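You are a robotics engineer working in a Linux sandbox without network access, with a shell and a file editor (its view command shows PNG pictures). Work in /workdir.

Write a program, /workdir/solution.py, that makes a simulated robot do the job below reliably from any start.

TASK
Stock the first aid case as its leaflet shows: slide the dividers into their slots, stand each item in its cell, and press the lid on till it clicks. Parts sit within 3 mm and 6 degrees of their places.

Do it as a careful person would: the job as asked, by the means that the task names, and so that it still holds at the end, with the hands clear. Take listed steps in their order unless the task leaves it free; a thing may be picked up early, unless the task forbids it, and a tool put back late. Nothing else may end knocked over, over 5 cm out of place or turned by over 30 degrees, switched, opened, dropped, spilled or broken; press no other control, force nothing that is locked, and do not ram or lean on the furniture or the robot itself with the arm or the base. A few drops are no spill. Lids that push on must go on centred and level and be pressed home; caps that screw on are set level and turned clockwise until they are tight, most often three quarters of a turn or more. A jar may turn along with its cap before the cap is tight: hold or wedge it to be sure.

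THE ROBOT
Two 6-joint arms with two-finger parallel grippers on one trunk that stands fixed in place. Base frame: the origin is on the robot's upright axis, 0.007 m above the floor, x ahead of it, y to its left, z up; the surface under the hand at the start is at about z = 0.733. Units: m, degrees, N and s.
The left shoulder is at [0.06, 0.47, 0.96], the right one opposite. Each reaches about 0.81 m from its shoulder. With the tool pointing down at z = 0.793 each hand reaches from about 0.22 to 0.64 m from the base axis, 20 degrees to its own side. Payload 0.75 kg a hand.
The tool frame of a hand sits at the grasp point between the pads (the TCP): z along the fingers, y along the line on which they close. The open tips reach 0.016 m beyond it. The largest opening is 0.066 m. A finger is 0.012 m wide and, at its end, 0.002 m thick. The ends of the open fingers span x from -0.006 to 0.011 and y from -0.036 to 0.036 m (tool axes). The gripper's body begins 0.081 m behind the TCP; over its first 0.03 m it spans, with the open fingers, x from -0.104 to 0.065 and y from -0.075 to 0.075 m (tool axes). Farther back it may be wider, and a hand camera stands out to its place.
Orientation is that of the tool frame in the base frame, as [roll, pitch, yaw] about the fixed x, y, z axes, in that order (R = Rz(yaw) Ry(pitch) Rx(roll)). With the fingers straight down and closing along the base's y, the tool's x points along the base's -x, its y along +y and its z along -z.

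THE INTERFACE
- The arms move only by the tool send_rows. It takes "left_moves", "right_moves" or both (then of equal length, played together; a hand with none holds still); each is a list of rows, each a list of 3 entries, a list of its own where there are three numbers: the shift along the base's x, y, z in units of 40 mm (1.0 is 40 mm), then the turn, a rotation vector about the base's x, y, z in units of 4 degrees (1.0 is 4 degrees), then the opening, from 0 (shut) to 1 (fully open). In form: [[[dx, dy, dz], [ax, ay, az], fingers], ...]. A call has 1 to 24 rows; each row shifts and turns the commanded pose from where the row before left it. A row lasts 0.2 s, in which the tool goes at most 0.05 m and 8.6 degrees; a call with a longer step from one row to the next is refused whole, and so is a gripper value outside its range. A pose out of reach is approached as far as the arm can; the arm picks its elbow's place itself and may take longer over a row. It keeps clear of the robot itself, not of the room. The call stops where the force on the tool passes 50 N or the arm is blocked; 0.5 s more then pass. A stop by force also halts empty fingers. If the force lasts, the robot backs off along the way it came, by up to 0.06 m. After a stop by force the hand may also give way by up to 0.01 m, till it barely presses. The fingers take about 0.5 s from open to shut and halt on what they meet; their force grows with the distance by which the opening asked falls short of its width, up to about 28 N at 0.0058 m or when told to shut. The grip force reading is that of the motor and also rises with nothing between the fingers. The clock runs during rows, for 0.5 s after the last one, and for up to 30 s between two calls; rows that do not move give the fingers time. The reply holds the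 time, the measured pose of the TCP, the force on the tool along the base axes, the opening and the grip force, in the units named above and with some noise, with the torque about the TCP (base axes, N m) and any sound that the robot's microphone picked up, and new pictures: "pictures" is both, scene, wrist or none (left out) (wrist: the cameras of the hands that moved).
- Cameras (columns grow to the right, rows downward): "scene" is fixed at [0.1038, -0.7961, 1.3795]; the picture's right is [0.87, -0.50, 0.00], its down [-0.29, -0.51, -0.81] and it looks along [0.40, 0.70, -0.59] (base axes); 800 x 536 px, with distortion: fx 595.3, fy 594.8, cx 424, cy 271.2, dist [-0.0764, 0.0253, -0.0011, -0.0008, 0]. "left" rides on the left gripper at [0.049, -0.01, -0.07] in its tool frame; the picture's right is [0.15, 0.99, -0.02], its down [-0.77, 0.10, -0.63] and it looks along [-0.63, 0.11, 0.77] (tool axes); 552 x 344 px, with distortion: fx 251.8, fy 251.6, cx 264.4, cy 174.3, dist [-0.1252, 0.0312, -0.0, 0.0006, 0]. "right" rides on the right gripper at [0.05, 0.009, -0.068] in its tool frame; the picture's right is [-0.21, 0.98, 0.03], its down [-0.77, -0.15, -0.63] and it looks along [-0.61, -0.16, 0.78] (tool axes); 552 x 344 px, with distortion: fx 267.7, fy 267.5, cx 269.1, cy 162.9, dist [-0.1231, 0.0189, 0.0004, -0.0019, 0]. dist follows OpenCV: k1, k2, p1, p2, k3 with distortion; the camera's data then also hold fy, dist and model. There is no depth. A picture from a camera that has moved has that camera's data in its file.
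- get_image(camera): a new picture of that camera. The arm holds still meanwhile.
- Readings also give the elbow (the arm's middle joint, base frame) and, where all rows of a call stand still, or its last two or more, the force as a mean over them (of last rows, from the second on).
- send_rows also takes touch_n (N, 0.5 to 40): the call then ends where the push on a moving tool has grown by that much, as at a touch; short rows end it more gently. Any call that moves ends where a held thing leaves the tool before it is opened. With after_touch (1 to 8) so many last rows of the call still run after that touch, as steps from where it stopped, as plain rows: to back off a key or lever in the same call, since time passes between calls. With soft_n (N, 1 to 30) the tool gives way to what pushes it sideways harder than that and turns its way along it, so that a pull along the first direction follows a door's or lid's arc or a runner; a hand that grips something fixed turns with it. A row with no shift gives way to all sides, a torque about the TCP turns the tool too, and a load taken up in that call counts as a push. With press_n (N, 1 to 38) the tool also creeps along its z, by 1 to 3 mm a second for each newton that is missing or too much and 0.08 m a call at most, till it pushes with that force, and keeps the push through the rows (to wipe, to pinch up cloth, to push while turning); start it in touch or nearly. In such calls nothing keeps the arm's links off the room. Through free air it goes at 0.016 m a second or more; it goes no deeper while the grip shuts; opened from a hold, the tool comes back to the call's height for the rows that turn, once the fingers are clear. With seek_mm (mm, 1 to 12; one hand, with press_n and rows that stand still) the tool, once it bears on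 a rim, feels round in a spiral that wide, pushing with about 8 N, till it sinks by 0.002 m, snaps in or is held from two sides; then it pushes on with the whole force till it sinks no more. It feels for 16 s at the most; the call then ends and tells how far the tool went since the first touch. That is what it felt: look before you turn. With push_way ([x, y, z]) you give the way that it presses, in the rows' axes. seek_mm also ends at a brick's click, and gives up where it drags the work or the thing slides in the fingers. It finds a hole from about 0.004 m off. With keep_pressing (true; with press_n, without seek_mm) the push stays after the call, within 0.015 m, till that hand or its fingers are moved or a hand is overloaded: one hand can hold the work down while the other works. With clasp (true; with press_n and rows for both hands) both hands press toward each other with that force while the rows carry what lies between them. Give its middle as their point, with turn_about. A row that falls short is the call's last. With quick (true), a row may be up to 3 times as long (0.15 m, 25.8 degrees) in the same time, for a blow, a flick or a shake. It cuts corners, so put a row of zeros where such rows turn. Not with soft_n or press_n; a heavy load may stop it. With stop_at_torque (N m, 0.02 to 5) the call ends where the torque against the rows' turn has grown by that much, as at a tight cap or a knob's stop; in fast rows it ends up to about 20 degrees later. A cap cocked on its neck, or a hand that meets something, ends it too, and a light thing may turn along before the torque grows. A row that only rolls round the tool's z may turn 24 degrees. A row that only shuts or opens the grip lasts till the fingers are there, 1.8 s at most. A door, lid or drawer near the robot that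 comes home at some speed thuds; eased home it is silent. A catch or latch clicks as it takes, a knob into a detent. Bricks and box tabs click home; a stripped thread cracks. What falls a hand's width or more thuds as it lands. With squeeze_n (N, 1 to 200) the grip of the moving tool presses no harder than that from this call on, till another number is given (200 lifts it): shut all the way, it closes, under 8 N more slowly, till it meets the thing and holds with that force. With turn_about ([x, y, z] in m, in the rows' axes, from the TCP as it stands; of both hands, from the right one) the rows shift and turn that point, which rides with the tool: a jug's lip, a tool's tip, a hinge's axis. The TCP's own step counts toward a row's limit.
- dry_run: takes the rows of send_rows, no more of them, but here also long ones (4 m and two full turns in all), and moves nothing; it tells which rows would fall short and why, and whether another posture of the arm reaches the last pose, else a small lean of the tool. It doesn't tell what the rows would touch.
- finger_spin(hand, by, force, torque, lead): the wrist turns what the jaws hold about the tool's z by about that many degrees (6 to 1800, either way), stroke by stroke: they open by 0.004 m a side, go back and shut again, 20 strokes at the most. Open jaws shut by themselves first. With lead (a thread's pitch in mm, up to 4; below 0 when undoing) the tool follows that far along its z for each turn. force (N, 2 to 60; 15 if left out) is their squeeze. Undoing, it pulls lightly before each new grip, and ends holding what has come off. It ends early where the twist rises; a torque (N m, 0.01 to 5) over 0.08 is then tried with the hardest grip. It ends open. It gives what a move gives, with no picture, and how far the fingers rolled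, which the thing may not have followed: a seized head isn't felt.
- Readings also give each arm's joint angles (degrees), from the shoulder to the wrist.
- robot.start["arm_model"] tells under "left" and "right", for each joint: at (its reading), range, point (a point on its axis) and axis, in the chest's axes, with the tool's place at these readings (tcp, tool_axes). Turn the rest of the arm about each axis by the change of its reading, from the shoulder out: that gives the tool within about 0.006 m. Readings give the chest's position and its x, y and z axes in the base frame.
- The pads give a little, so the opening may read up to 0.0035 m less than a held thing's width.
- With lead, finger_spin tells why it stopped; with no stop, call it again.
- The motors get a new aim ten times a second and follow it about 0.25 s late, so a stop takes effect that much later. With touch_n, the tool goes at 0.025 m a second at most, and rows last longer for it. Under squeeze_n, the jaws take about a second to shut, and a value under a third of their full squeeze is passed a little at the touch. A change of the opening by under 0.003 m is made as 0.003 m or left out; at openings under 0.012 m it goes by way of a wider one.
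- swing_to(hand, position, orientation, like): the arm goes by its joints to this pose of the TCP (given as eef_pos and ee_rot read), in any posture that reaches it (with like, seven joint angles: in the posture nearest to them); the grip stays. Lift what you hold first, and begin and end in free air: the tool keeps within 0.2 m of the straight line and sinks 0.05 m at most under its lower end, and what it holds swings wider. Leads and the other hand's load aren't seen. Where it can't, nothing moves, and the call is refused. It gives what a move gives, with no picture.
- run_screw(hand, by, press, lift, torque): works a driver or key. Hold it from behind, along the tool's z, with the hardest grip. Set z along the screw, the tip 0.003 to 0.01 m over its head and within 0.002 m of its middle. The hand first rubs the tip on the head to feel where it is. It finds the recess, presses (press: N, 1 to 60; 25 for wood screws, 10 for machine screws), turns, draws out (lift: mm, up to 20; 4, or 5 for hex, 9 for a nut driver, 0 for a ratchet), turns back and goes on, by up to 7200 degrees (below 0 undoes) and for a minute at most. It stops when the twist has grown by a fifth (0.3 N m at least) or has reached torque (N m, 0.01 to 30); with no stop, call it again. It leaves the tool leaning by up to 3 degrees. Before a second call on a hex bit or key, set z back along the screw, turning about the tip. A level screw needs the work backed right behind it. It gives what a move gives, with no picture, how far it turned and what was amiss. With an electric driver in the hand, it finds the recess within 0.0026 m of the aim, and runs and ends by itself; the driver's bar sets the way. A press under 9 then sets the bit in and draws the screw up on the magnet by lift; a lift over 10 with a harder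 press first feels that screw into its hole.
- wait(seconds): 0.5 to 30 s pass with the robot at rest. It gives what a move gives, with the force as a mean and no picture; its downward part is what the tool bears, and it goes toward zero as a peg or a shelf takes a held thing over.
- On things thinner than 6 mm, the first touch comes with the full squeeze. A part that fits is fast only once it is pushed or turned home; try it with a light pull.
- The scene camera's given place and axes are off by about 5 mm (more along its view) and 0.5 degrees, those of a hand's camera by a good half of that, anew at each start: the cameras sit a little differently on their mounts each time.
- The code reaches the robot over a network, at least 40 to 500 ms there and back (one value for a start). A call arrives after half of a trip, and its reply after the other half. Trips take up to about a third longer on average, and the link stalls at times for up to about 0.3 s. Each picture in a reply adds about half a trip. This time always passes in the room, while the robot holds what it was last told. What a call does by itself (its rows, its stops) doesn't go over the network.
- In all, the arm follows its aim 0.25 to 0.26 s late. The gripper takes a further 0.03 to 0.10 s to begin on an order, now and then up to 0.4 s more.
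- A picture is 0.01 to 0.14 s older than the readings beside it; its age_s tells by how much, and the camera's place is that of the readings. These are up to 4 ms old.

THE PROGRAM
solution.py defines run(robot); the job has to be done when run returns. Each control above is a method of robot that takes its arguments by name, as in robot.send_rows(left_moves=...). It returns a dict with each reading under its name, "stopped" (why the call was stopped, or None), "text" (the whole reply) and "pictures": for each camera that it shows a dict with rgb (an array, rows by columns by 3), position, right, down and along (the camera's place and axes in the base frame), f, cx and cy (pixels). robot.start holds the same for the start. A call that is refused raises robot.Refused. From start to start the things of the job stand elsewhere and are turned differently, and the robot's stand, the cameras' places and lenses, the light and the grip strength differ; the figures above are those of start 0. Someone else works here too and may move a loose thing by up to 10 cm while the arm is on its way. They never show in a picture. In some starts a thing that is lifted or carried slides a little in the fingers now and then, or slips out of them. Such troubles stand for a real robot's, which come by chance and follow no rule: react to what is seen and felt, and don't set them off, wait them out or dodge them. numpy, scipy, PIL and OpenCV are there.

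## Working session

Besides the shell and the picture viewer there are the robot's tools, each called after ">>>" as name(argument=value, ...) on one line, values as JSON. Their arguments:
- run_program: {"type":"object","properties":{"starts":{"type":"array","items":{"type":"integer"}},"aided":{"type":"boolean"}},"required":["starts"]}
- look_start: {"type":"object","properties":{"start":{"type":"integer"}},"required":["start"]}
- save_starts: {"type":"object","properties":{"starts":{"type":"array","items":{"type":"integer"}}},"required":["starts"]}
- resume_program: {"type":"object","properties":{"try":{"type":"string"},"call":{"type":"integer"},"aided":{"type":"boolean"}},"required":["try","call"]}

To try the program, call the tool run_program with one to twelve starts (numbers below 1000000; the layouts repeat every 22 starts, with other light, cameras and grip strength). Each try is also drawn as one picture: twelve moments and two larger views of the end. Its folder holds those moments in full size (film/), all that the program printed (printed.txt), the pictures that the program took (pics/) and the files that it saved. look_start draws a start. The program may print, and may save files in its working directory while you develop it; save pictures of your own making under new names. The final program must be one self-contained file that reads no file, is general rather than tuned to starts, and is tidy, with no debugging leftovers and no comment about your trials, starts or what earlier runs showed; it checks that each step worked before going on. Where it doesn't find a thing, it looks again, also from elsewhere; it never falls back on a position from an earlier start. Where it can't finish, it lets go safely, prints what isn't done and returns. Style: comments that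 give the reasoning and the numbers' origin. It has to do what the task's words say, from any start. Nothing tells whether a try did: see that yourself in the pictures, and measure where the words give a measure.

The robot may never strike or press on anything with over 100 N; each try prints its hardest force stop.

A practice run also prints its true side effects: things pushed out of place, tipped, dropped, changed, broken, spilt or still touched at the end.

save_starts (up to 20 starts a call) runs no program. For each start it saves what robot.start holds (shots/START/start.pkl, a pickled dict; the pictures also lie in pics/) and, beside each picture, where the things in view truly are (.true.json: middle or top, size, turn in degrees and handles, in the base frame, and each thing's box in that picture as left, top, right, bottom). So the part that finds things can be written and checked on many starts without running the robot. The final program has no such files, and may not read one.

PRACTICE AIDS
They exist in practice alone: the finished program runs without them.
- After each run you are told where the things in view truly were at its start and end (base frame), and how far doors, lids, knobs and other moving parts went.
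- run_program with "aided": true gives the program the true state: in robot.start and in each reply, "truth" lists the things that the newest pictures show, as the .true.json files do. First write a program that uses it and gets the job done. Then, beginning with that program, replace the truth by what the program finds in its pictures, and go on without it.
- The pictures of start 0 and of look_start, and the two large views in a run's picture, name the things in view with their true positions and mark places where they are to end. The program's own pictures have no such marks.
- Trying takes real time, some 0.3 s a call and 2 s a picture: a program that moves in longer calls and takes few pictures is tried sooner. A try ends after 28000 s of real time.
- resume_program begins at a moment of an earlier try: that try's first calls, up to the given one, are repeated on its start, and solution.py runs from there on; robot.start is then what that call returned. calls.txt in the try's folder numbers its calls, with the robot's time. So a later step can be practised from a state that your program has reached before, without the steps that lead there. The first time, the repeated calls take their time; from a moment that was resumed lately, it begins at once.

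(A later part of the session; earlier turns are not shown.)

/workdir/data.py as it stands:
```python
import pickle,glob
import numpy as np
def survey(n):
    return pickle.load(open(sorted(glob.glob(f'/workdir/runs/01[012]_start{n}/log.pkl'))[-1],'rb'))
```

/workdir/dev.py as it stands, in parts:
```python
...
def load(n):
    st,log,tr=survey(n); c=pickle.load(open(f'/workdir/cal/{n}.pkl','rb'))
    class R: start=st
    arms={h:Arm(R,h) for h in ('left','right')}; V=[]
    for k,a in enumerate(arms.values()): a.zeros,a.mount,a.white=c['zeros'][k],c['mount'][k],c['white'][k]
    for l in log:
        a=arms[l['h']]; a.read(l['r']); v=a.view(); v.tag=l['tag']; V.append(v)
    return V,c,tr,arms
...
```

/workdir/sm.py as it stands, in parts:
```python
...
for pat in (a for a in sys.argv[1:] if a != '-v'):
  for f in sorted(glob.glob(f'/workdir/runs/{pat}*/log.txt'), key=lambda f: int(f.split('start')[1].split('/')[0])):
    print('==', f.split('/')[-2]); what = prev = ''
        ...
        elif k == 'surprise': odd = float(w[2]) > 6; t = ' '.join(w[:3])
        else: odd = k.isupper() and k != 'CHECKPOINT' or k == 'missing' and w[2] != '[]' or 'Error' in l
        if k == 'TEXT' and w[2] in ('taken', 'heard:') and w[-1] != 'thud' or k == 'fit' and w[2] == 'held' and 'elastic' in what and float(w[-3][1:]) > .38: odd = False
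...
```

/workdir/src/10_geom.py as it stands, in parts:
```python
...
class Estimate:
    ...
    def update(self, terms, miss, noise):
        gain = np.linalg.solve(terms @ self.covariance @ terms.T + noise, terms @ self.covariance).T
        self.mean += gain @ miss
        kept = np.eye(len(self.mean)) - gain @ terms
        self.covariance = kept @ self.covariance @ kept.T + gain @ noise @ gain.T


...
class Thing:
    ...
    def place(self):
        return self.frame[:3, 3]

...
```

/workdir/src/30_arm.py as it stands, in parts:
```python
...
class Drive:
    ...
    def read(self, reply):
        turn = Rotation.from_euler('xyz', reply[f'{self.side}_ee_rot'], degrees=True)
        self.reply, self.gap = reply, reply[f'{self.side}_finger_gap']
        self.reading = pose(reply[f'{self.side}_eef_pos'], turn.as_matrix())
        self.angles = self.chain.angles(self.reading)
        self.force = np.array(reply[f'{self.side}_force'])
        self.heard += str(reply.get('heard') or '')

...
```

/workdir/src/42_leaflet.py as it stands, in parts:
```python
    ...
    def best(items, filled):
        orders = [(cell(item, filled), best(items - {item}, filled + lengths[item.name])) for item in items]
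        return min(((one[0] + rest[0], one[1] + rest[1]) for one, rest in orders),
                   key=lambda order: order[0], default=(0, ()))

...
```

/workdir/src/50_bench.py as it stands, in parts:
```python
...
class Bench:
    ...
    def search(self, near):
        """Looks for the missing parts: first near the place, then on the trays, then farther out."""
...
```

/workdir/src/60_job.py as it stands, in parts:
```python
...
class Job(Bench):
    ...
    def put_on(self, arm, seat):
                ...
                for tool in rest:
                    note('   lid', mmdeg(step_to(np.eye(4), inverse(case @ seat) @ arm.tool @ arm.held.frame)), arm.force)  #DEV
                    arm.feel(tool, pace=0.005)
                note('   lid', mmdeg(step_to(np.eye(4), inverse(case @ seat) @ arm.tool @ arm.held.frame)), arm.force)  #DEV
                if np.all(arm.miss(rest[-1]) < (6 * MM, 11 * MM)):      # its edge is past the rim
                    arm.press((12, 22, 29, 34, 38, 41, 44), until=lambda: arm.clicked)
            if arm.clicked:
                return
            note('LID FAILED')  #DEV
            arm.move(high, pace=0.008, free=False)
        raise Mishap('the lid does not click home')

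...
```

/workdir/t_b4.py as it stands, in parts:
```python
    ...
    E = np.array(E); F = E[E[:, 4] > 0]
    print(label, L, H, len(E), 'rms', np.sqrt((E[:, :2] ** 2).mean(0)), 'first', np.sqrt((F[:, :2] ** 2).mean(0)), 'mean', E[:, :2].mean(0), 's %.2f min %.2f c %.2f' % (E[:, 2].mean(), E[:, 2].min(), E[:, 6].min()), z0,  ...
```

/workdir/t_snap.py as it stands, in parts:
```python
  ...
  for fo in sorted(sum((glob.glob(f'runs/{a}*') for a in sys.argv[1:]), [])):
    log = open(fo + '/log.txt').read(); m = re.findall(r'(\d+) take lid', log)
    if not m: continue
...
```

```bash
cd /workdir && grep -A1 -E "SEAT elastic|take elastic" runs/046_start150/log.txt | grep -v '^--' | grep -E "SEAT|truth|take" | cut -c1-170 | sed 's/  */ /g' | head -50; echo; grep -A1 -E "SEAT (bandage|burn|iodine|elastic)" runs/046_start138/log.txt | grep -v '^--' | cut -c1-170 | sed 's/  */ /g'
```

```text
221 take elastic bandage left (306.1 467.1 748.7 y46.0 t0.0) cost 1.9 tip [ 0. 0. 43.] axis [ 25.9 0. -96.6]
240 SEAT elastic bandage [-2.7 -1.2 -0.4 -0. -1.2 -1.4] s0.61 c0.85
240 truth elastic bandage [ 97.5 -36.3 33. ] tilt None yaw 69 mine [ 97.3 -36.3 33.1] tilt 1.2 yaw 13.6
241 SEAT elastic bandage [-1.8 0.2 -1.7 0.4 1.5 -1.1] s0.63 c0.84
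241 truth elastic bandage [ 97.5 -36.3 33. ] tilt None yaw 69 mine [ 98.2 -34.9 31.8] tilt 1.5 yaw 13.9
242 SEAT elastic bandage [-1.8 0.3 -1.8 0.5 1.8 -2.5] s0.68 c0.83
242 truth elastic bandage [ 97.5 -36.3 33. ] tilt None yaw 69 mine [ 98.2 -34.8 31.7] tilt 1.9 yaw 12.5
242 take elastic bandage right (361.4 -68.4 752.7 y122.5 t1.9) cost 1.0 tip [ 0. 0. 43.] axis [ 0. 0. -100.]
262 SEAT elastic bandage [ 2. 2.4 -0.3 0.3 0.1 0.1] s0.62 c0.64
262 truth elastic bandage [103.2 -35.3 33. ] tilt None yaw 69 mine [102. -32.7 33.2] tilt 0.4 yaw 0.1
263 SEAT elastic bandage [ 3. 2.1 0.1 0. -0.8 -0.6] s0.58 c0.80
263 truth elastic bandage [103.2 -35.3 33. ] tilt None yaw 69 mine [103. -33. 33.6] tilt 0.8 yaw -0.6
264 SEAT elastic bandage [ 3.3 -0. -1.4 -2.1 -0.2 1.5] s0.67 c0.65
264 truth elastic bandage [103.2 -35.3 33. ] tilt None yaw 69 mine [103.3 -35.1 32.1] tilt 2.1 yaw 1.5
264 take elastic bandage right (364.2 -76.5 753.6 y-68.6 t2.1) cost 1.2 tip [ 0. 0. 43.] axis [ 0. 0. -100.]
283 SEAT elastic bandage [-1.8 2.3 -0.4 -1. -0.4 6.2] s0.60 c0.83
283 truth elastic bandage [ 98.2 -34.5 33. ] tilt None yaw 69 mine [ 98.2 -32.8 33.1] tilt 1.1 yaw 6.2
284 SEAT elastic bandage [-2.1 1.9 -1.4 -1.9 -1.1 6.7] s0.63 c0.89
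284 truth elastic bandage [ 98.2 -34.5 33. ] tilt None yaw 69 mine [ 97.9 -33.2 32.1] tilt 2.2 yaw 6.7
285 SEAT elastic bandage [-2.5 1.7 -1.7 -1.9 -0.3 7.3] s0.62 c0.72
285 truth elastic bandage [ 98.2 -34.5 33. ] tilt None yaw 69 mine [ 97.5 -33.4 31.8] tilt 1.9 yaw 7.4
285 take elastic bandage right (363.8 -70.6 753.6 y-62.7 t1.9) cost 2.5 tip [ 0. 0. 43.] axis [-50. 0. -86.6]
292 take elastic bandage right (374.8 -75.2 809.8 y19.9 t78.8) cost 3.0 tip [ 0. 0. 37.] axis [-70.7 0. -70.7]
296 take elastic bandage right (368.9 -72.7 755.4 y-26.9 t2.9) cost 0.8 tip [ 0. 0. 37.] axis [ 0. 0. -100.]
301 take elastic bandage right (357.0 -67.8 755.1 y-107.8 t5.8) cost 1.5 tip [ 0. 0. 37.] axis [-17.4 0. -98.5]
324 SEAT elastic bandage [ 0.9 -0.2 -0.1 0.2 0.7 3.4] s0.34 c0.14
324 truth elastic bandage [101.3 -34.6 32. ] tilt None yaw 69 mine [100.9 -35.3 33.4] tilt 0.8 yaw -26.6
325 SEAT elastic bandage [ 1. -0.3 -0.1 0.3 0.5 3.3] s0.48 c0.47
325 truth elastic bandage [101.3 -34.6 32. ] tilt None yaw 69 mine [101. -35.4 33.4] tilt 0.6 yaw -26.7
326 SEAT elastic bandage [-2. -0.5 -0.5 -0.2 -0.5 4.1] s0.41 c0.39
326 truth elastic bandage [101.3 -34.6 32. ] tilt None yaw 69 mine [ 98. -35.6 33. ] tilt 0.5 yaw -25.9
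332 take elastic bandage right (307.4 -73.1 775.6 y19.2 t94.8) cost 8.1 tip [ 0. 0. 37.] axis [ 98.5 0. -17.4]
338 take elastic bandage right (358.5 -75.0 753.0 y56.5 t0.0) cost 1.8 tip [ 0. 0. 37.] axis [ 17.4 0. -98.5]
345 take elastic bandage right (325.1 -104.7 811.7 y-157.9 t102.0) cost 7.8 tip [ 0. 0. 37.] axis [-98.5 0. 17.4]

270 SEAT elastic bandage [-1.1 1.5 0.6 -1.3 -2. 1.6] s0.74 c1.00
270 truth elastic bandage [ 99.9 -32.8 33. ] tilt None yaw 3 mine [ 98.9 -33.6 34.1] tilt 2.4 yaw -28.4
271 SEAT elastic bandage [ 0. 0.9 -0.8 -0. 1.4 5.2] s0.72 c0.99
271 truth elastic bandage [ 99.9 -32.8 33. ] tilt None yaw 3 mine [100. -34.2 32.7] tilt 1.4 yaw -24.8
306 SEAT iodine bottle [ 0. 0.7 0.2 0.7 -0.5 -0.7] s0.54 c0.90
306 truth iodine bottle [-24.9 35.7 41. ] tilt 0 yaw 39 mine [-25. 35.8 41.1] tilt 0.9 yaw -15.7
392 SEAT burn gel jar [ 0.3 0.2 -0. -0. 0.2 0.9] s0.72 c0.88
392 truth burn gel jar [-49.3 -34.6 34. ] tilt 0 yaw 49 mine [-49.7 -34.9 33.8] tilt 0.2 yaw -29.1
410 SEAT bandage strip box [-1.3 -0.4 -0.1 0.5 -0.5 -0.3] s0.86 c0.93
410 truth bandage strip box [-13.1 -35.7 39. ] tilt 0 yaw 0 mine [-13.8 -35.5 38.9] tilt 0.7 yaw -0.3
430 SEAT elastic bandage [-0.2 1.4 -0.3 -0.8 -0.7 -0.1] s0.73 c0.93
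430 truth elastic bandage [ 99.9 -32.8 33. ] tilt None yaw 3 mine [ 99.8 -33.7 33.2] tilt 1.1 yaw -30.1
430 SEAT iodine bottle [-0.2 0.4 0.2 0.4 0.1 0.2] s0.63 c0.87
430 truth iodine bottle [-24.9 35.7 41. ] tilt 0 yaw 39 mine [-25.2 35.5 41.2] tilt 0.5 yaw -14.8
430 SEAT burn gel jar [ 0.2 0.4 0.2 0.3 0.7 -0.3] s0.65 c0.86
430 truth burn gel jar [-49.3 -34.6 34. ] tilt 0 yaw 49 mine [-49.8 -34.7 34. ] tilt 0.8 yaw -30.3
430 SEAT bandage strip box [-0.9 -0.2 0.2 0. -0.7 -0.7] s0.78 c0.95
430 truth bandage strip box [-13.1 -35.7 39. ] tilt 0 yaw 0 mine [-13.4 -35.3 39.2] tilt 0.7 yaw -0.7
```

```bash
cd /workdir && ls runs/046_start150/ | grep -E "^d(24[0-2]|26[2-4]|28[3-6]|32[4-6])" | tr '\n' ' '
```

```text
d240_117_case.jpg d240_118_after.jpg d241_119_case.jpg d241_120_after.jpg d241_121_after.jpg d242_122_case.jpg d242_123_after.jpg d242_124_after.jpg d262_130_case.jpg d262_131_after.jpg d263_132_case.jpg d263_133_after.jpg d263_134_after.jpg d264_135_case.jpg d264_136_after.jpg d264_137_after.jpg d283_143_case.jpg d283_144_after.jpg d284_145_case.jpg d284_146_after.jpg d284_147_after.jpg d285_148_case.jpg d285_149_after.jpg d285_150_after.jpg d286_151_before.jpg d324_185_case.jpg d324_186_after.jpg d325_187_case.jpg d325_188_after.jpg d325_189_after.jpg d326_190_case.jpg d326_191_after.jpg d326_192_after.jpg 
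```

```bash
cd /workdir && cat tk.py; cat lg.sh; ./lg.sh 046_start138 436 460 150 | grep -vE "surprise|fit (held|near|case)|truth" | cut -c1-150
```

```text
"""tk.py FOLDER name a b: a thing's true pose in the case (or base) per call, with gap, tool z and force"""
import sys,pickle,numpy as np
st,R=pickle.load(open(f'/workdir/runs/{sys.argv[1]}/replies.pkl','rb'))
for i in range(int(sys.argv[3]),int(sys.argv[4])+1):
    _,k,r=R[i-1]; s='left' if 'left_moves' in k else 'right'; T=r.get('truth') or []; c=[t for t in T if t['name']=='first aid case']; o=''
    for t in T:
        if sys.argv[2] in t['name']:
            p=np.array(t['centre'])*1000; y=t.get('yaw',0)
            if c and t is not c[0] and np.linalg.norm(p/1000-c[0]['centre'])<.2:
                a=np.radians((c[0]['yaw']+135)%180-135); d=p-np.array(c[0]['centre'])*1000; p=np.array([d[0]*np.cos(a)+d[1]*np.sin(a),d[1]*np.cos(a)-d[0]*np.sin(a),d[2]+18]); y=(y-c[0]['yaw']+90)%180-90
            if sys.argv[2]!='divider' or np.linalg.norm(np.subtract(t['centre'],r[s+'_eef_pos']))<.03: o+=' %s t%s y%.0f'%(p.round().astype(int).tolist(),t.get('tilt'),y)
    print(i,s[0],'n%d'%len(k[s+'_moves']),'g%.0f/%.0f'%(r[s+'_finger_gap']*1000,k[s+'_moves'][-1][2]*66),(np.array(r[s+'_eef_pos'])*1000).round().astype(int).tolist(),'F',np.round(r[s+'_force']).astype(int).tolist(),o)
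#!/bin/sh
# lg.sh FOLDER from to
awk -v a=$2 -v b=$3 '$1>=a && $1<=b' /workdir/runs/$1/log.txt | grep -v "TEXT stops so far" | tr -s ' ' | cut -c1-${4:-130}
436 feel [-0.4 -0.4 0.7 0.1 0.1 -0.3]
438 gap 16.1 32.8
440 in hand [ 0.7 0.9 -0.1 1.2 -0.7 -0.2]
441 in hand [-0.2 -0.4 -0.2 -0.6 0. 0.4]
443 feel [ 0.3 0.4 0. 0.1 0.1 -0.3]
444 feel [ 1.2 -1.3 1. -0.1 -0.1 -0.2]
445 settle [-0. -0.7 0.4 0.1 0.2 -0.1]
446 feel [ 0.2 1.4 7.3 0.8 -0.4 0.3]
447 settle [-0.8 2.1 5.7 0.5 -0.2 0.4]
448 settle [ 0.8 1.7 4.8 0.3 -0.2 0.3]
449 settle [-0.9 -0.4 0.5 0. 0. 0.2]
449 lid [ 3.2 2.7 11.6 -3. 1.6 0.2] [0. 0.3 0.2]
450 feel [-0.4 -1.7 0.2 -0.6 0.2 0.2]
450 lid [-1.3 0.8 10.3 -2.4 1.4 0.2] [ -7.4 -15.8 -3.2]
451 feel [ 1.3 -2.1 2.1 -0.3 -0.2 0.3]
451 lid [-3.3 0.8 1.1 0.2 0.2 0.3] [ -7.3 -16.2 -2.2]
452 feel [ 2.1 0.6 3.4 0.2 -0.3 0.7]
452 lid [-2.4 -1.1 -0.6 -0.2 0.2 0.7] [4.1 6.1 6.4]
453 press 12 [ -8.1 -16.3 1.5] [363.4 30.3 852.5]
454 TEXT heard: snap
454 press 22 [ 3.4 10.1 23.2] [361.4 26.9 844.7]
455 weight 2.60
460 TEXT taken
460 FINAL bur[-1.1,1.7] ban[-2.6,1.7] ela[-1.0,1.9] iod[-0.1,2.2]
```

```bash
cd /workdir && cat > t_lidshift.py <<'EOF'
"""t_lidshift.py RUNS: true shifts of parts within the case, call by call, from the lid's pick on"""
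import sys, glob, pickle, re, numpy as np
def local(T):
    c = [t for t in T if t['name'] == 'first aid case']
    if not c: return None
    c = c[0]; a = np.radians(c['yaw']); R = np.array([[np.cos(a), np.sin(a)], [-np.sin(a), np.cos(a)]])
    return c, {t['name']: (R @ (np.array(t['centre'][:2]) - c['centre'][:2]) * 1000, t.get('tilt')) for t in T if t is not c and 'divider' not in t['name']}
verbose = '-v' in sys.argv
for pat in (a for a in sys.argv[1:] if a != '-v'):
  for d in sorted(glob.glob(f'/workdir/runs/{pat}*')):
    try: log = open(d + '/log.txt').read(); start, replies = pickle.load(open(d + '/replies.pkl', 'rb'))
    except Exception: continue
    m = re.search(r'(\d+) take lid', log)
    if not m: continue
    first = None
    for k, (n, a, r) in enumerate(replies, 1):
        if k < int(m[1]) - 3 or not r.get('truth') or not (L := local(r['truth'])): continue
        c, P = L
        if len(P) < 6: continue
        if first is None: first = P, c
        last = P, c
        if verbose: print(k, np.array(c['centre'][:2]) * 1000, c['yaw'], ' '.join('%s%s' % (n[:3], (P[n][0] - first[0][n][0]).round(1).tolist()) for n in P if n in first[0]).replace(', ', ','))
    if first:
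        D = np.array([last[0][n][0] - first[0][n][0] for n in last[0] if n in first[0]])
        print(d.split('/')[-1], 'case moved %.1f' % (np.linalg.norm(np.subtract(last[1]['centre'], first[1]['centre'])) * 1000), 'turn', last[1]['yaw'] - first[1]['yaw'], 'mean', D.mean(0).round(1), 'max %.1f' % np.linalg.norm(D, axis=1).max(), 'fails', log.count('LID FAILED'))
EOF
python3 t_lidshift.py 046_start138 -v 2>&1 | tail -12 | cut -c1-200; python3 t_lidshift.py 046 045 034 033 2>&1 | tail -40
```

```text
450 [367.  34.] -3.0 eye[-0.1,1.0] bur[-1.0,-0.1] ban[-1.1,0.9] gau[-0.9,-1.1] ela[0.1,-1.0] exa[0.9,1.1] iod[1.0,0.1]
451 [367.  34.] -3.0 eye[-0.1,2.0] bur[-1.1,0.9] ban[-1.1,1.9] gau[0.0,0.0] ela[0.1,-1.0] exa[0.9,2.0] iod[0.9,1.1]
452 [367.  34.] -3.0 eye[-0.1,2.0] bur[-1.1,0.9] ban[-1.1,1.9] gau[0.0,0.0] ela[0.1,-1.0] exa[0.9,2.0] iod[0.9,1.1]
453 [367.  34.] -3.0 eye[-0.1,2.0] bur[-1.1,0.9] ban[-1.1,1.9] gau[0.0,0.0] ela[0.1,-1.0] exa[0.9,2.0] iod[0.9,1.1]
454 [366.  30.] -2.0 eye[-0.6,0.8] bur[-0.6,0.9] ban[-0.7,2.2] gau[-0.7,0.3] ela[0.4,-0.7] exa[-0.4,1.5] iod[-0.4,0.4]
455 [366.  30.] -2.0 eye[-0.5,-0.2] bur[-1.6,-0.2] ban[-0.7,1.2] gau[-0.7,0.3] ela[-0.6,-0.7] exa[-0.3,0.5] iod[-0.4,0.4]
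456 [366.  29.] -2.0 eye[-0.6,0.8] bur[-1.6,0.8] ban[-1.7,2.2] gau[-0.7,0.3] ela[-0.7,0.3] exa[-0.4,1.5] iod[-0.4,1.4]
457 [366.  29.] -2.0 eye[-0.6,0.8] bur[-1.6,0.8] ban[-1.7,2.2] gau[-0.7,0.3] ela[-0.7,0.3] exa[-0.4,1.5] iod[-0.4,1.4]
458 [366.  29.] -2.0 eye[-0.6,0.8] bur[-1.6,0.8] ban[-1.7,2.2] gau[-0.7,0.3] ela[-0.7,0.3] exa[-0.4,1.5] iod[-0.4,1.4]
459 [366.  29.] -2.0 eye[-0.6,0.8] bur[-1.6,0.8] ban[-1.7,2.2] gau[-0.7,0.3] ela[-0.7,0.3] exa[-0.4,1.5] iod[-0.4,1.4]
460 [366.  29.] -2.0 eye[-0.6,0.8] bur[-1.6,0.8] ban[-1.7,2.2] gau[-0.7,0.3] ela[-0.7,0.3] exa[-0.4,1.5] iod[-0.4,1.4]
046_start138 case moved 5.0 turn 1.0 mean [-0.9  1. ] max 2.8 fails 0
046_start132 case moved 0.0 turn 0.0 mean [0.1 0.1] max 1.0 fails 0
046_start138 case moved 5.0 turn 1.0 mean [-0.9  1. ] max 2.8 fails 0
046_start142 case moved 1.0 turn 0.0 mean [-0.2  0.2] max 1.0 fails 0
046_start144 case moved 0.0 turn 0.0 mean [0.  0.7] max 1.0 fails 0
046_start145 case moved 1.0 turn 0.0 mean [0.5 0.4] max 1.4 fails 0
046_start148 case moved 0.0 turn 0.0 mean [0.  0.1] max 2.2 fails 1
046_start153 case moved 0.0 turn 0.0 mean [0.2 0.1] max 1.0 fails 0
045_start100 case moved 1.0 turn 0.0 mean [ 0.  -0.1] max 1.0 fails 0
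045_start111 case moved 0.0 turn 0.0 mean [-0.2 -0.3] max 1.0 fails 1
045_start90 case moved 4.5 turn 0.0 mean [0.2 1.1] max 2.2 fails 0
045_start91 case moved 1.4 turn 0.0 mean [-0.3 -0.2] max 1.0 fails 0
045_start92 case moved 2.2 turn 0.0 mean [0.2 0.2] max 1.0 fails 0
045_start93 case moved 1.4 turn 0.0 mean [0.4 0.9] max 2.0 fails 0
034_start81 case moved 1.4 turn 0.0 mean [ 0.1 -0. ] max 1.0 fails 0
034_start82 case moved 5.8 turn 3.0 mean [ 0.8 -0.4] max 8.7 fails 4
034_start83 case moved 0.0 turn 0.0 mean [-0.1  0.3] max 1.0 fails 0
034_start85 case moved 0.0 turn 0.0 mean [ 0.1 -0.1] max 1.0 fails 0
034_start86 case moved 0.0 turn 0.0 mean [0. 0.] max 0.0 fails 4
034_start87 case moved 0.0 turn -1.0 mean [0.7 1. ] max 4.1 fails 20
033_start73 case moved 1.0 turn 0.0 mean [ 0.1 -0.9] max 1.4 fails 0
033_start74 case moved 1.0 turn 0.0 mean [0.1 0.5] max 1.4 fails 0
033_start75 case moved 0.0 turn 0.0 mean [0. 0.] max 0.0 fails 0
033_start77 case moved 0.0 turn 0.0 mean [0.1 0.1] max 1.0 fails 0
033_start78 case moved 1.4 turn 0.0 mean [-0.7 -0.1] max 1.0 fails 0
033_start79 case moved 2.2 turn 0.0 mean [-0.4  0.2] max 1.4 fails 0
033_start80 case moved 0.0 turn 0.0 mean [0. 0.] max 0.0 fails 0
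```

```bash
cd /workdir && python3 t_lidshift.py 046_start138 -v 2>&1 | sed -n 9,19p | cut -c1-200; echo; python3 t_lidshift.py 045_start90 -v 2>&1 | tail -19 | head -15| cut -c1-200;  ./lg.sh 045_start90 458 480 150 | grep -vE "surprise|fit (held|near|case)|truth" | cut -c1-150
```

```text
435 [366.  34.] -3.0 eye[0.0,0.0] bur[0.0,0.0] ban[0.0,0.0] gau[0.0,0.0] ela[0.0,0.0] exa[0.0,0.0] iod[0.0,0.0]
436 [366.  34.] -3.0 eye[0.0,0.0] bur[0.0,0.0] ban[0.0,0.0] gau[0.0,0.0] ela[0.0,0.0] exa[0.0,0.0] iod[0.0,0.0]
437 [366.  34.] -3.0 eye[0.0,0.0] bur[0.0,0.0] ban[0.0,0.0] gau[0.0,0.0] ela[0.0,0.0] exa[0.0,0.0] iod[0.0,0.0]
438 [366.  34.] -3.0 eye[0.0,0.0] bur[0.0,0.0] ban[0.0,0.0] gau[0.0,0.0] ela[0.0,0.0] exa[0.0,0.0] iod[0.0,0.0]
439 [366.  34.] -3.0 eye[0.0,0.0] bur[0.0,0.0] ban[0.0,0.0] gau[0.0,0.0] ela[0.0,0.0] exa[0.0,0.0] iod[0.0,0.0]
440 [366.  34.] -3.0 eye[0.0,0.0] bur[0.0,0.0] ban[0.0,0.0] gau[0.0,0.0] ela[0.0,0.0] exa[0.0,0.0] iod[0.0,0.0]
441 [366.  34.] -3.0 eye[0.0,0.0] bur[0.0,0.0] ban[0.0,0.0] gau[0.0,0.0] ela[0.0,0.0] exa[0.0,0.0] iod[0.0,0.0]
442 [366.  34.] -3.0 eye[0.0,0.0] bur[0.0,0.0] ban[0.0,0.0] gau[0.0,0.0] ela[0.0,0.0] exa[0.0,0.0] iod[0.0,0.0]
443 [366.  34.] -3.0 eye[0.0,0.0] bur[0.0,0.0] ban[-0.1,1.0] gau[0.0,0.0] ela[0.0,0.0] exa[0.0,0.0] iod[0.0,0.0]
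444 [366.  34.] -3.0 eye[0.0,0.0] bur[0.0,0.0] ban[-0.1,1.0] gau[0.0,0.0] ela[0.0,0.0] exa[0.0,0.0] iod[0.0,0.0]
445 [366.  34.] -3.0 eye[0.0,0.0] bur[0.0,0.0] ban[-0.1,1.0] gau[0.0,0.0] ela[0.0,0.0] exa[0.0,0.0] iod[0.0,0.0]

466 [449.  44.] 10.0 eye[0.0,0.0] bur[0.0,0.0] ban[0.0,0.0] gau[0.0,0.0] ela[0.0,0.0] exa[0.0,0.0] iod[0.0,0.0]
467 [449.  44.] 10.0 eye[0.0,0.0] bur[0.0,0.0] ban[0.0,0.0] gau[0.0,0.0] ela[0.0,0.0] exa[0.0,0.0] iod[0.0,0.0]
468 [449.  44.] 10.0 eye[0.0,0.0] bur[0.0,0.0] ban[0.0,0.0] gau[0.0,0.0] ela[0.0,0.0] exa[0.0,0.0] iod[0.0,0.0]
469 [449.  44.] 10.0 eye[0.0,0.0] bur[0.0,0.0] ban[0.0,0.0] gau[0.0,0.0] ela[0.0,0.0] exa[0.0,0.0] iod[0.0,0.0]
470 [449.  44.] 10.0 eye[0.0,0.0] bur[0.0,0.0] ban[0.0,0.0] gau[0.0,0.0] ela[0.0,0.0] exa[0.0,0.0] iod[0.0,0.0]
471 [449.  44.] 10.0 eye[0.0,0.0] bur[0.0,0.0] ban[0.0,0.0] gau[0.0,0.0] ela[0.0,0.0] exa[0.0,0.0] iod[0.0,0.0]
472 [449.  44.] 10.0 eye[0.0,0.0] bur[0.0,0.0] ban[0.0,0.0] gau[0.0,0.0] ela[0.0,0.0] exa[0.0,0.0] iod[0.0,0.0]
473 [449.  43.] 10.0 eye[0.2,1.0] bur[-0.8,1.2] ban[0.2,1.0] gau[0.2,1.0] ela[0.2,1.0] exa[0.2,1.0] iod[0.2,1.0]
474 [449.  43.] 10.0 eye[0.2,1.0] bur[-0.8,1.2] ban[0.2,1.0] gau[0.2,1.0] ela[0.2,1.0] exa[0.2,1.0] iod[0.2,1.0]
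475 [449.  43.] 10.0 eye[0.2,1.0] bur[-0.8,1.2] ban[0.2,1.0] gau[0.2,1.0] ela[0.2,1.0] exa[0.2,1.0] iod[0.2,1.0]
476 [449.  42.] 10.0 eye[-0.6,2.1] bur[-0.8,1.2] ban[-0.8,1.2] gau[-0.8,1.2] ela[0.3,2.0] exa[-0.6,2.1] iod[-0.8,1.2]
477 [449.  42.] 10.0 eye[-0.6,2.1] bur[-0.8,1.2] ban[-0.8,1.2] gau[-0.8,1.2] ela[0.3,2.0] exa[-0.6,2.1] iod[-0.8,1.2]
478 [448.  42.] 10.0 eye[0.2,1.0] bur[0.2,1.0] ban[0.2,1.0] gau[0.2,1.0] ela[1.3,1.8] exa[0.2,1.0] iod[0.2,1.0]
479 [447.  40.] 10.0 eye[0.2,1.0] bur[-0.8,1.2] ban[0.2,1.0] gau[0.2,1.0] ela[1.3,1.8] exa[0.2,1.0] iod[0.2,1.0]
480 [447.  40.] 10.0 eye[0.2,1.0] bur[-0.8,1.2] ban[0.2,1.0] gau[0.2,1.0] ela[1.3,1.8] exa[0.2,1.0] iod[0.2,1.0]
458 draw in [ 28.9 60.4 34. -10.1 57.7 107.1] [24.9 13.4 -3.7] 0.588
459 draw in [ 28.8 53.3 40.9 -10.1 57.8 107. ] [22. 12.6 -3.8] 0.568
460 draw in [ 28.8 46.1 47.9 -10. 57.9 106.9] [19.8 9.6 -2.5] 0.543
461 draw in [ 28.7 38.9 54.9 -9.8 58. 106.8] [17. 9.3 -2.4] 0.515
462 draw in [ 28.7 31.6 61.9 -9.6 58.2 106.7] [15.2 9.3 -0.5] 0.483
463 in hand [ 2.5 2.9 -1.2 1.7 -1.5 0.2]
464 in hand [-2.6 0.9 1. 1. 0.9 0.2]
466 feel [ 0.4 -2.5 -1.5 -0.4 0. 0.1]
467 feel [-0.5 -1.2 0. 0.1 -0.2 0.2]
468 feel [-1.3 -1.9 -3.9 -0.5 0.3 -0.1]
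469 settle [-0.6 -1.3 -5.7 -0.4 -0.1 0.6]
470 settle [-0.8 -2.2 -4.6 -0.5 0.1 0.2]
471 settle [-1. -1.8 -5.7 -0.4 -0. 0.4]
472 settle [-0.4 -2. -5.2 -0.5 0.1 0.2]
472 lid [ 1.4 -0.2 5.9 -3.5 1.7 0.2] [17.2 18. -2.7]
473 feel [-0.6 -0.9 0.2 -0.2 -0.3 0.3]
473 lid [-2.3 -3. 10.2 -3.3 1.3 0.3] [21. 24. -4.5]
474 feel [-0.1 -0.2 2. 0. -0.2 0.1]
474 lid [-1.3 -1.7 1. -0. -0.2 0.1] [19.6 19.6 -5. ]
475 feel [-0.9 -1.2 4.6 0.1 -0.2 0.1]
475 lid [-0.8 -0.9 0.6 0.1 -0.2 0.1] [-15.4 -15.7 -0.3]
476 press 12 [ 6.1 8. 13.8] [448.3 39.2 861.1]
477 press 22 [-0.9 0.3 18.6] [448.3 39.3 860.8]
478 TEXT heard: snap
478 press 29 [12.7 13.3 27.1] [448.4 39.9 859.7]
479 weight 1.94
```

```bash
cd /workdir/runs/046_start150 && cat ../../mont.py | head -20; python3 ../../mont.py /workdir/v/m1.png 3 0.62 d240_118_after.jpg d242_123_after.jpg d242_124_after.jpg d262_131_after.jpg d283_144_after.jpg d286_151_before.jpg d324_186_after.jpg d326_191_after.jpg d326_192_after.jpg 2>&1 | tail -3
```

```text
import cv2,numpy as np,sys,os
def mont(files,out,cols=3,scale=1.0,label=True):
    ims=[]
    for f in files:
        im=cv2.imread(f) if isinstance(f,str) else f
        im=cv2.resize(im,None,fx=scale,fy=scale,interpolation=cv2.INTER_CUBIC if scale>1 else cv2.INTER_AREA)
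        if ims and im.shape!=ims[0].shape: im=cv2.resize(im,ims[0].shape[1::-1])
        if label and isinstance(f,str): cv2.putText(im,os.path.basename(f)[:-4],(4,14),0,.5,(0,255,255),1)
        ims.append(im)
    while len(ims)%cols: ims.append(np.zeros_like(ims[0]))
    cv2.imwrite(out,np.vstack([np.hstack(ims[k:k+cols]) for k in range(0,len(ims),cols)]))
if __name__=='__main__':
    mont(sys.argv[4:],sys.argv[1],int(sys.argv[2]),float(sys.argv[3]))
```

View /workdir/v/m1.png

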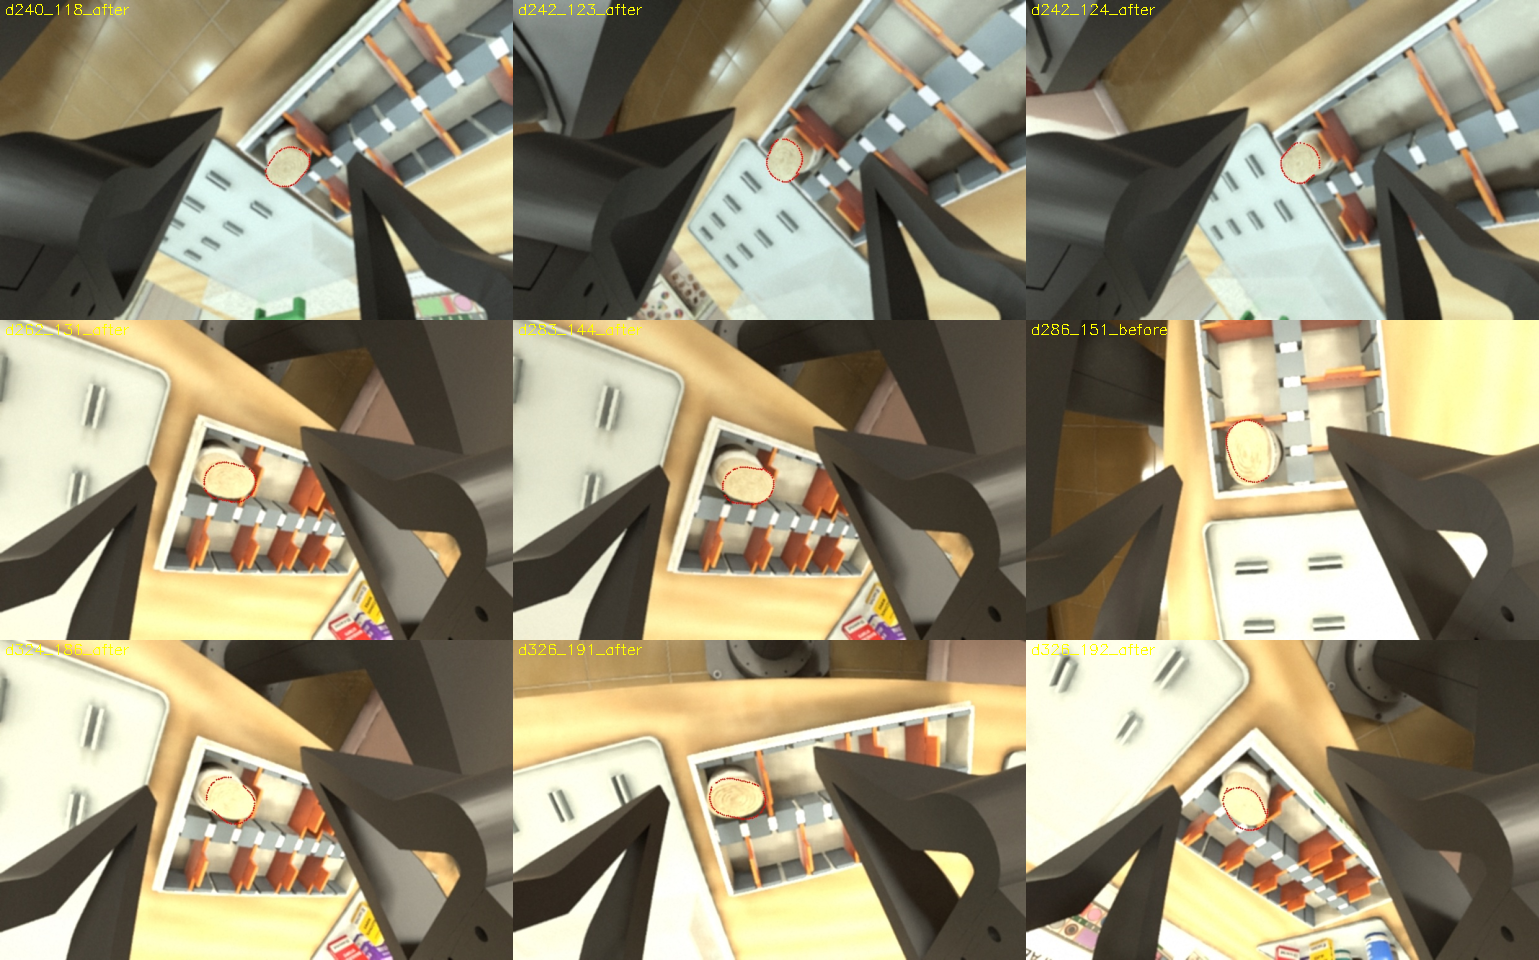

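```bash
cd /workdir && cat dev.py | head -70; cat > t_place.py <<'EOF'
"""t_place.py RUNS: for each placement of an item, the true offset (frame refined by the dividers) and what vision said -> place.pkl"""
import sys, glob, pickle, re, numpy as np
from scipy.spatial.transform import Rotation as Ro
DIV = np.array([(x, 35.1) for x in (-50, 0, 50, 100)] + [(x, -35.1) for x in (-75, -25, 0, 75)])
SEAT = dict(exa=(-87.5, 35.1), iod=(-25, 35.1), cot=(25, 35.1), col=(75, 35.1), alc=(112.5, 35.1), eye=(-100, -35.1), bur=(-50, -35.1), ban=(-12.5, -35.1), gau=(37.5, -35.1), ela=(100, -35.1))
def frame(T):
    c = [t for t in T if t['name'] == 'first aid case']
    if not c: return None
    c = c[0]; D = np.array([t['centre'][:2] for t in T if 'divider' in t['name']]) @ [1000, 1000j]; C = np.array(c['centre'][:2]) @ [1000, 1000j]
    g = np.linspace(-.5, .5, 7); best = None
    for h in (0, 180):
        x, y, a = (v.ravel() for v in np.meshgrid(g, g, g)); o = C + x + 1j * y; r = np.exp(1j * np.radians(c['yaw'] + h + a))
        e = np.abs(((D - o[:, None]) / r[:, None])[..., None] - DIV @ [1, 1j]).min(2)
        w = np.exp(-np.minimum(e ** 2, 4).sum(1) / 2 / .45 ** 2)
        if best is None or w.sum() > best[0]: best = w.sum(), w @ o / w.sum(), w @ r / w.sum()
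    return best[1], best[2] / abs(best[2])
def nums(l): return np.array(l[l.index('[') + 1:l.index(']')].split(), float)
if __name__ == '__main__':
  out = []
  for pat in sys.argv[1:]:
    for d in sorted(glob.glob(f'/workdir/runs/{pat}*')):
        try: L = open(d + '/log.txt').read().split('\n'); start, R = pickle.load(open(d + '/replies.pkl', 'rb'))
        except Exception: continue
        cur = None
        for l in L:
            w = l.split()
            if len(w) < 3: continue
            if w[1] == 'take': cur = dict(run=d.split('/')[-1], name=w[2][:3], side='left' if ' left ' in l else 'right', take=int(w[0]), seen=[], misses=[]) if w[2][:3] in SEAT else None
            elif cur and w[1] in ('feel', 'settle'): cur['misses'].append((int(w[0]), nums(l)))
            elif cur and w[1] == 'weight': cur['release'] = int(w[0])
            elif cur and w[1] == 'gap': cur['gap'] = float(w[2]); cur['grip'] = int(w[0])
            elif w[1] == 'CHECKPOINT': cur = None
            elif cur and w[1] == 'SEAT':
                cur['seen'].append(nums(l)[:3])
                if len(cur['seen']) == 1:
                    def at(k):
                        T = R[k - 1][2].get('truth') or []; t = [t for t in T if t['name'][:3] == cur['name']]
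                        return np.array(t[0]['centre']) * 1000 if t else None
                    F = frame(R[int(w[0]) - 1][2].get('truth') or [])
                    if F is None or at(int(w[0])) is None: continue
                    loc = lambda p: np.nan if p is None else (p[:2] @ [1, 1j] - F[0]) / F[1] - np.dot(SEAT[cur['name']], [1, 1j])
                    r = R[cur['release'] - 1][2]; M = Ro.from_euler('xyz', r[cur['side'] + '_ee_rot'], degrees=True).as_matrix()
                    cur.update(true=loc(at(int(w[0]))), before=loc(at(cur['release'])), yaxis=M[:2, 1] @ [1, 1j] / F[1], lean=np.degrees(np.arctan2(-M[2, 0], -M[2, 2])), miss=cur['misses'][-1][1][:2] @ [1, 1j] / F[1])
                    out.append(cur)
  pickle.dump(out, open('/workdir/place.pkl', 'wb')); print(len(out))
EOF
python3 t_place.py 033 034 045 046 2>&1 | tail -3
cat > t.py <<'EOF'
import pickle, numpy as np
np.set_printoptions(precision=1, suppress=True, linewidth=200)
P = pickle.load(open('/workdir/place.pkl', 'rb'))
for n in sorted({p['name'] for p in P}):
    Q = [p for p in P if p['name'] == n and abs(p['true']) < 6]
    tool = lambda k: np.array([(p[k] if isinstance(k, str) else k(p)) / p['yaxis'] * 1j for p in Q])
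    f = lambda z: 'x %.1f±%.1f y %.1f±%.1f' % (np.nanmean(z.real), np.nanstd(z.real), np.nanmean(z.imag), np.nanstd(z.imag))
    print(n, len(Q), 'true', f(tool('true')), '| miss', f(tool('miss')), '| rest', f(tool(lambda p: p['before'] - p['miss'])), '| release', f(tool(lambda p: p['true'] - p['before'])), '| vis', f(tool(lambda p: p['seen'][-1][:2] @ [1, 1j] - p['true'])), '>2: %d' % (abs(tool('true')) > 2).sum())
EOF
python3 t.py
```

```text
import glob,time,pickle,sys
for _f in sorted(glob.glob('/workdir/src/*.py')): exec(compile(open(_f).read(),_f,'exec'))
from data import survey
from mont import mont
np.set_printoptions(precision=2,suppress=True,linewidth=200)
def draw(view,things,others=(),scale=1,col=(0,0,255)):
    im=cv2.resize(view.raw[...,::-1].copy(),None,fx=scale,fy=scale,interpolation=cv2.INTER_CUBIC)
    for t in things:
        o=Outline(view,t,[x for x in list(things)+list(others) if x is not t])
        if o.count:
            for u in o.pixels: cv2.circle(im,tuple(np.round((u+.5)*scale-.5).astype(int).tolist()),int(scale>2),col,-1)
    return im
def camframe(p): return pose(p['position'],Rotation.from_matrix(np.array([p['right'],p['down'],p['along']]).T).as_matrix())
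def load(n):
    st,log,tr=survey(n); c=pickle.load(open(f'/workdir/cal/{n}.pkl','rb'))
    class R: start=st
    arms={h:Arm(R,h) for h in ('left','right')}; V=[]
    for k,a in enumerate(arms.values()): a.zeros,a.mount,a.white=c['zeros'][k],c['mount'][k],c['white'][k]
    for l in log:
        a=arms[l['h']]; a.read(l['r']); v=a.view(); v.tag=l['tag']; V.append(v)
    return V,c,tr,arms
def shape_terms(o,thing,variants,h):
    """pixels per unit of each parameter"""
    P=carry(inverse(thing.frame),o.points); A,B=thing.edge_ends[:,0],thing.edge_ends[:,1]
    t=np.clip(((P[:,None]-A)*(B-A)).sum(2)/((B-A)**2).sum(1),0,1); k=np.linalg.norm(A+t[...,None]*(B-A)-P[:,None],axis=2).argmin(1); t=t[np.arange(len(P)),k]
    idx=[];off=0
    for so in thing.solids:
        idx.append(off+np.abs(so.edge_ends[:,:,None]-so.corners).sum(3).argmin(2)); off+=len(so.corners)
    idx=np.concatenate(idx)[k]; out=[]
    for w in variants:
        d=(w.corners-thing.corners)/h; out.append((((d[idx[:,0]]*(1-t[:,None])+d[idx[:,1]]*t[:,None])@thing.frame[:3,:3].T)*o.terms[:,:3]).sum(1))
    return np.array(out).T
def fit_shape(maker,p,inst,rounds=(4,3,2,2),fixed=(),prior=3.):
    """inst: list of [frame,views,others,freedom]; last fitted frames are returned"""
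    keys=[k for k in p if k not in fixed]; p=dict(p); cur=[i[0] for i in inst]; am=[np.zeros(i[3].shape[1]) for i in inst]
    for R in rounds:
        th=maker(**p); var=[maker(**{**p,k:p[k]+.05}) for k in keys]; N=np.eye(len(keys))/prior**2; b=np.zeros(len(keys)); sup=[]; back=[]
        for j,(F,views,others,fr) in enumerate(inst):
            t=th.at(nudged(F,fr@am[j])); os=[o for v in views if (o:=Outline(v,t,others)).count]
            if not os: back.append(None); continue
            off,fo=map(np.concatenate,zip(*(o.search(R) for o in os))); A=np.concatenate([o.terms for o in os])@fr; S=np.concatenate([shape_terms(o,t,var,.05) for o in os])
            off=off+A@am[j]; x=am[j]
            for it in range(4):
                w=fo*4*min(1,40*len(os)/len(fo))/(1+((off-A@x)/(R*.3))**2); Ni=np.linalg.inv(A.T@(A*w[:,None])+np.eye(A.shape[1])); x=Ni@A.T@(w*off)
            C=S.T@(A*w[:,None]); N+=S.T@(S*w[:,None])-C@Ni@C.T; b+=S.T@(w*off)-C@x; sup.append((fo*np.exp(-((off-A@x)/1.2)**2)).mean()); back.append((x,Ni@C.T))
        d=np.linalg.solve(N,b)
        for j,k in enumerate(back):
            if k: am[j]=k[0]-k[1]@d; cur[j]=nudged(inst[j][0],inst[j][3]@am[j])
        for k,x in zip(keys,d): p[k]=round(float(p[k]+x),2)
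    print(len(sup),'support %.2f'%np.mean(sup),p,np.sqrt(np.diag(np.linalg.inv(N))))
    return p,cur
BYNAME = {t.name: t for t in [CASE, DIVIDER, LID, LEAFLET, *ITEMS, *TRAYS.values()]}
def fits(folder, *tags):
    """the fits that a try has shown, with their views rebuilt"""
    import types
    for f in pickle.load(open(f'/workdir/runs/{folder}/fits.pkl', 'rb')):
        if tags and f['tag'] not in tags: continue
        vs = []
        for d in f['views']:
            v = View.__new__(View); v.raw = cv2.imdecode(d['png'], 1); v.arm = types.SimpleNamespace(side=d['side'], white=d['white'], mount=d['mount'])
            v.gap, v.focal, v.centre, v.distortion = d['gap'], d['focal'], d['centre'], d['distortion']; v.refresh(d['tool']); vs.append(v)
        yield types.SimpleNamespace(**{**f, 'views': vs, 'thing': BYNAME[f['name']].at(f['frame']), 'others': [BYNAME[n].at(F) for n, F in f['others']], 'folder': folder})
214
ban 30 true x -0.8±0.9 y -0.1±0.8 | miss x -0.1±0.5 y 0.1±0.6 | rest x -0.7±0.5 y -0.2±0.8 | release x 0.0±0.3 y 0.0±0.5 | vis x -0.1±0.5 y 0.1±0.5 >2: 4
bur 29 true x 0.6±0.7 y -0.1±0.8 | miss x 0.1±0.5 y -0.0±0.5 | rest x 0.3±0.4 y -0.2±0.7 | release x 0.2±0.3 y 0.2±0.3 | vis x -0.3±0.5 y -0.0±0.4 >2: 1
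cot 1 true x 1.2±0.0 y -0.1±0.0 | miss x 0.9±0.0 y -0.1±0.0 | rest x -1.0±0.0 y -0.1±0.0 | release x 1.4±0.0 y 0.1±0.0 | vis x -0.1±0.0 y 0.4±0.0 >2: 0
ela 31 true x -0.8±1.1 y -0.1±1.0 | miss x -0.1±0.6 y -0.0±0.5 | rest x -0.5±1.1 y -0.3±0.8 | release x -0.2±0.6 y 0.2±0.5 | vis x -0.0±0.7 y 0.3±1.1 >2: 6
exa 31 true x -0.3±1.0 y -0.0±0.9 | miss x 0.2±0.6 y -0.2±0.5 | rest x -0.5±0.8 y -0.0±0.8 | release x -0.0±0.2 y 0.2±0.5 | vis x 0.2±0.6 y -0.0±0.5 >2: 4
eye 29 true x 0.1±0.8 y -0.4±1.0 | miss x -0.0±0.5 y -0.1±0.8 | rest x 0.0±0.5 y -0.3±0.5 | release x 0.1±0.4 y -0.0±0.3 | vis x -0.2±0.5 y 0.2±0.5 >2: 2
gau 35 true x -0.4±1.0 y 0.2±0.8 | miss x -0.0±0.5 y 0.1±0.5 | rest x -0.5±1.0 y -0.0±0.7 | release x 0.1±0.4 y 0.1±0.4 | vis x -0.1±0.5 y 0.0±0.7 >2: 4
iod 28 true x 0.4±0.6 y 0.1±0.6 | miss x 0.1±0.5 y 0.1±0.5 | rest x 0.3±0.4 y 0.1±0.5 | release x 0.0±0.1 y -0.1±0.3 | vis x -0.2±0.5 y 0.0±0.5 >2: 1
```

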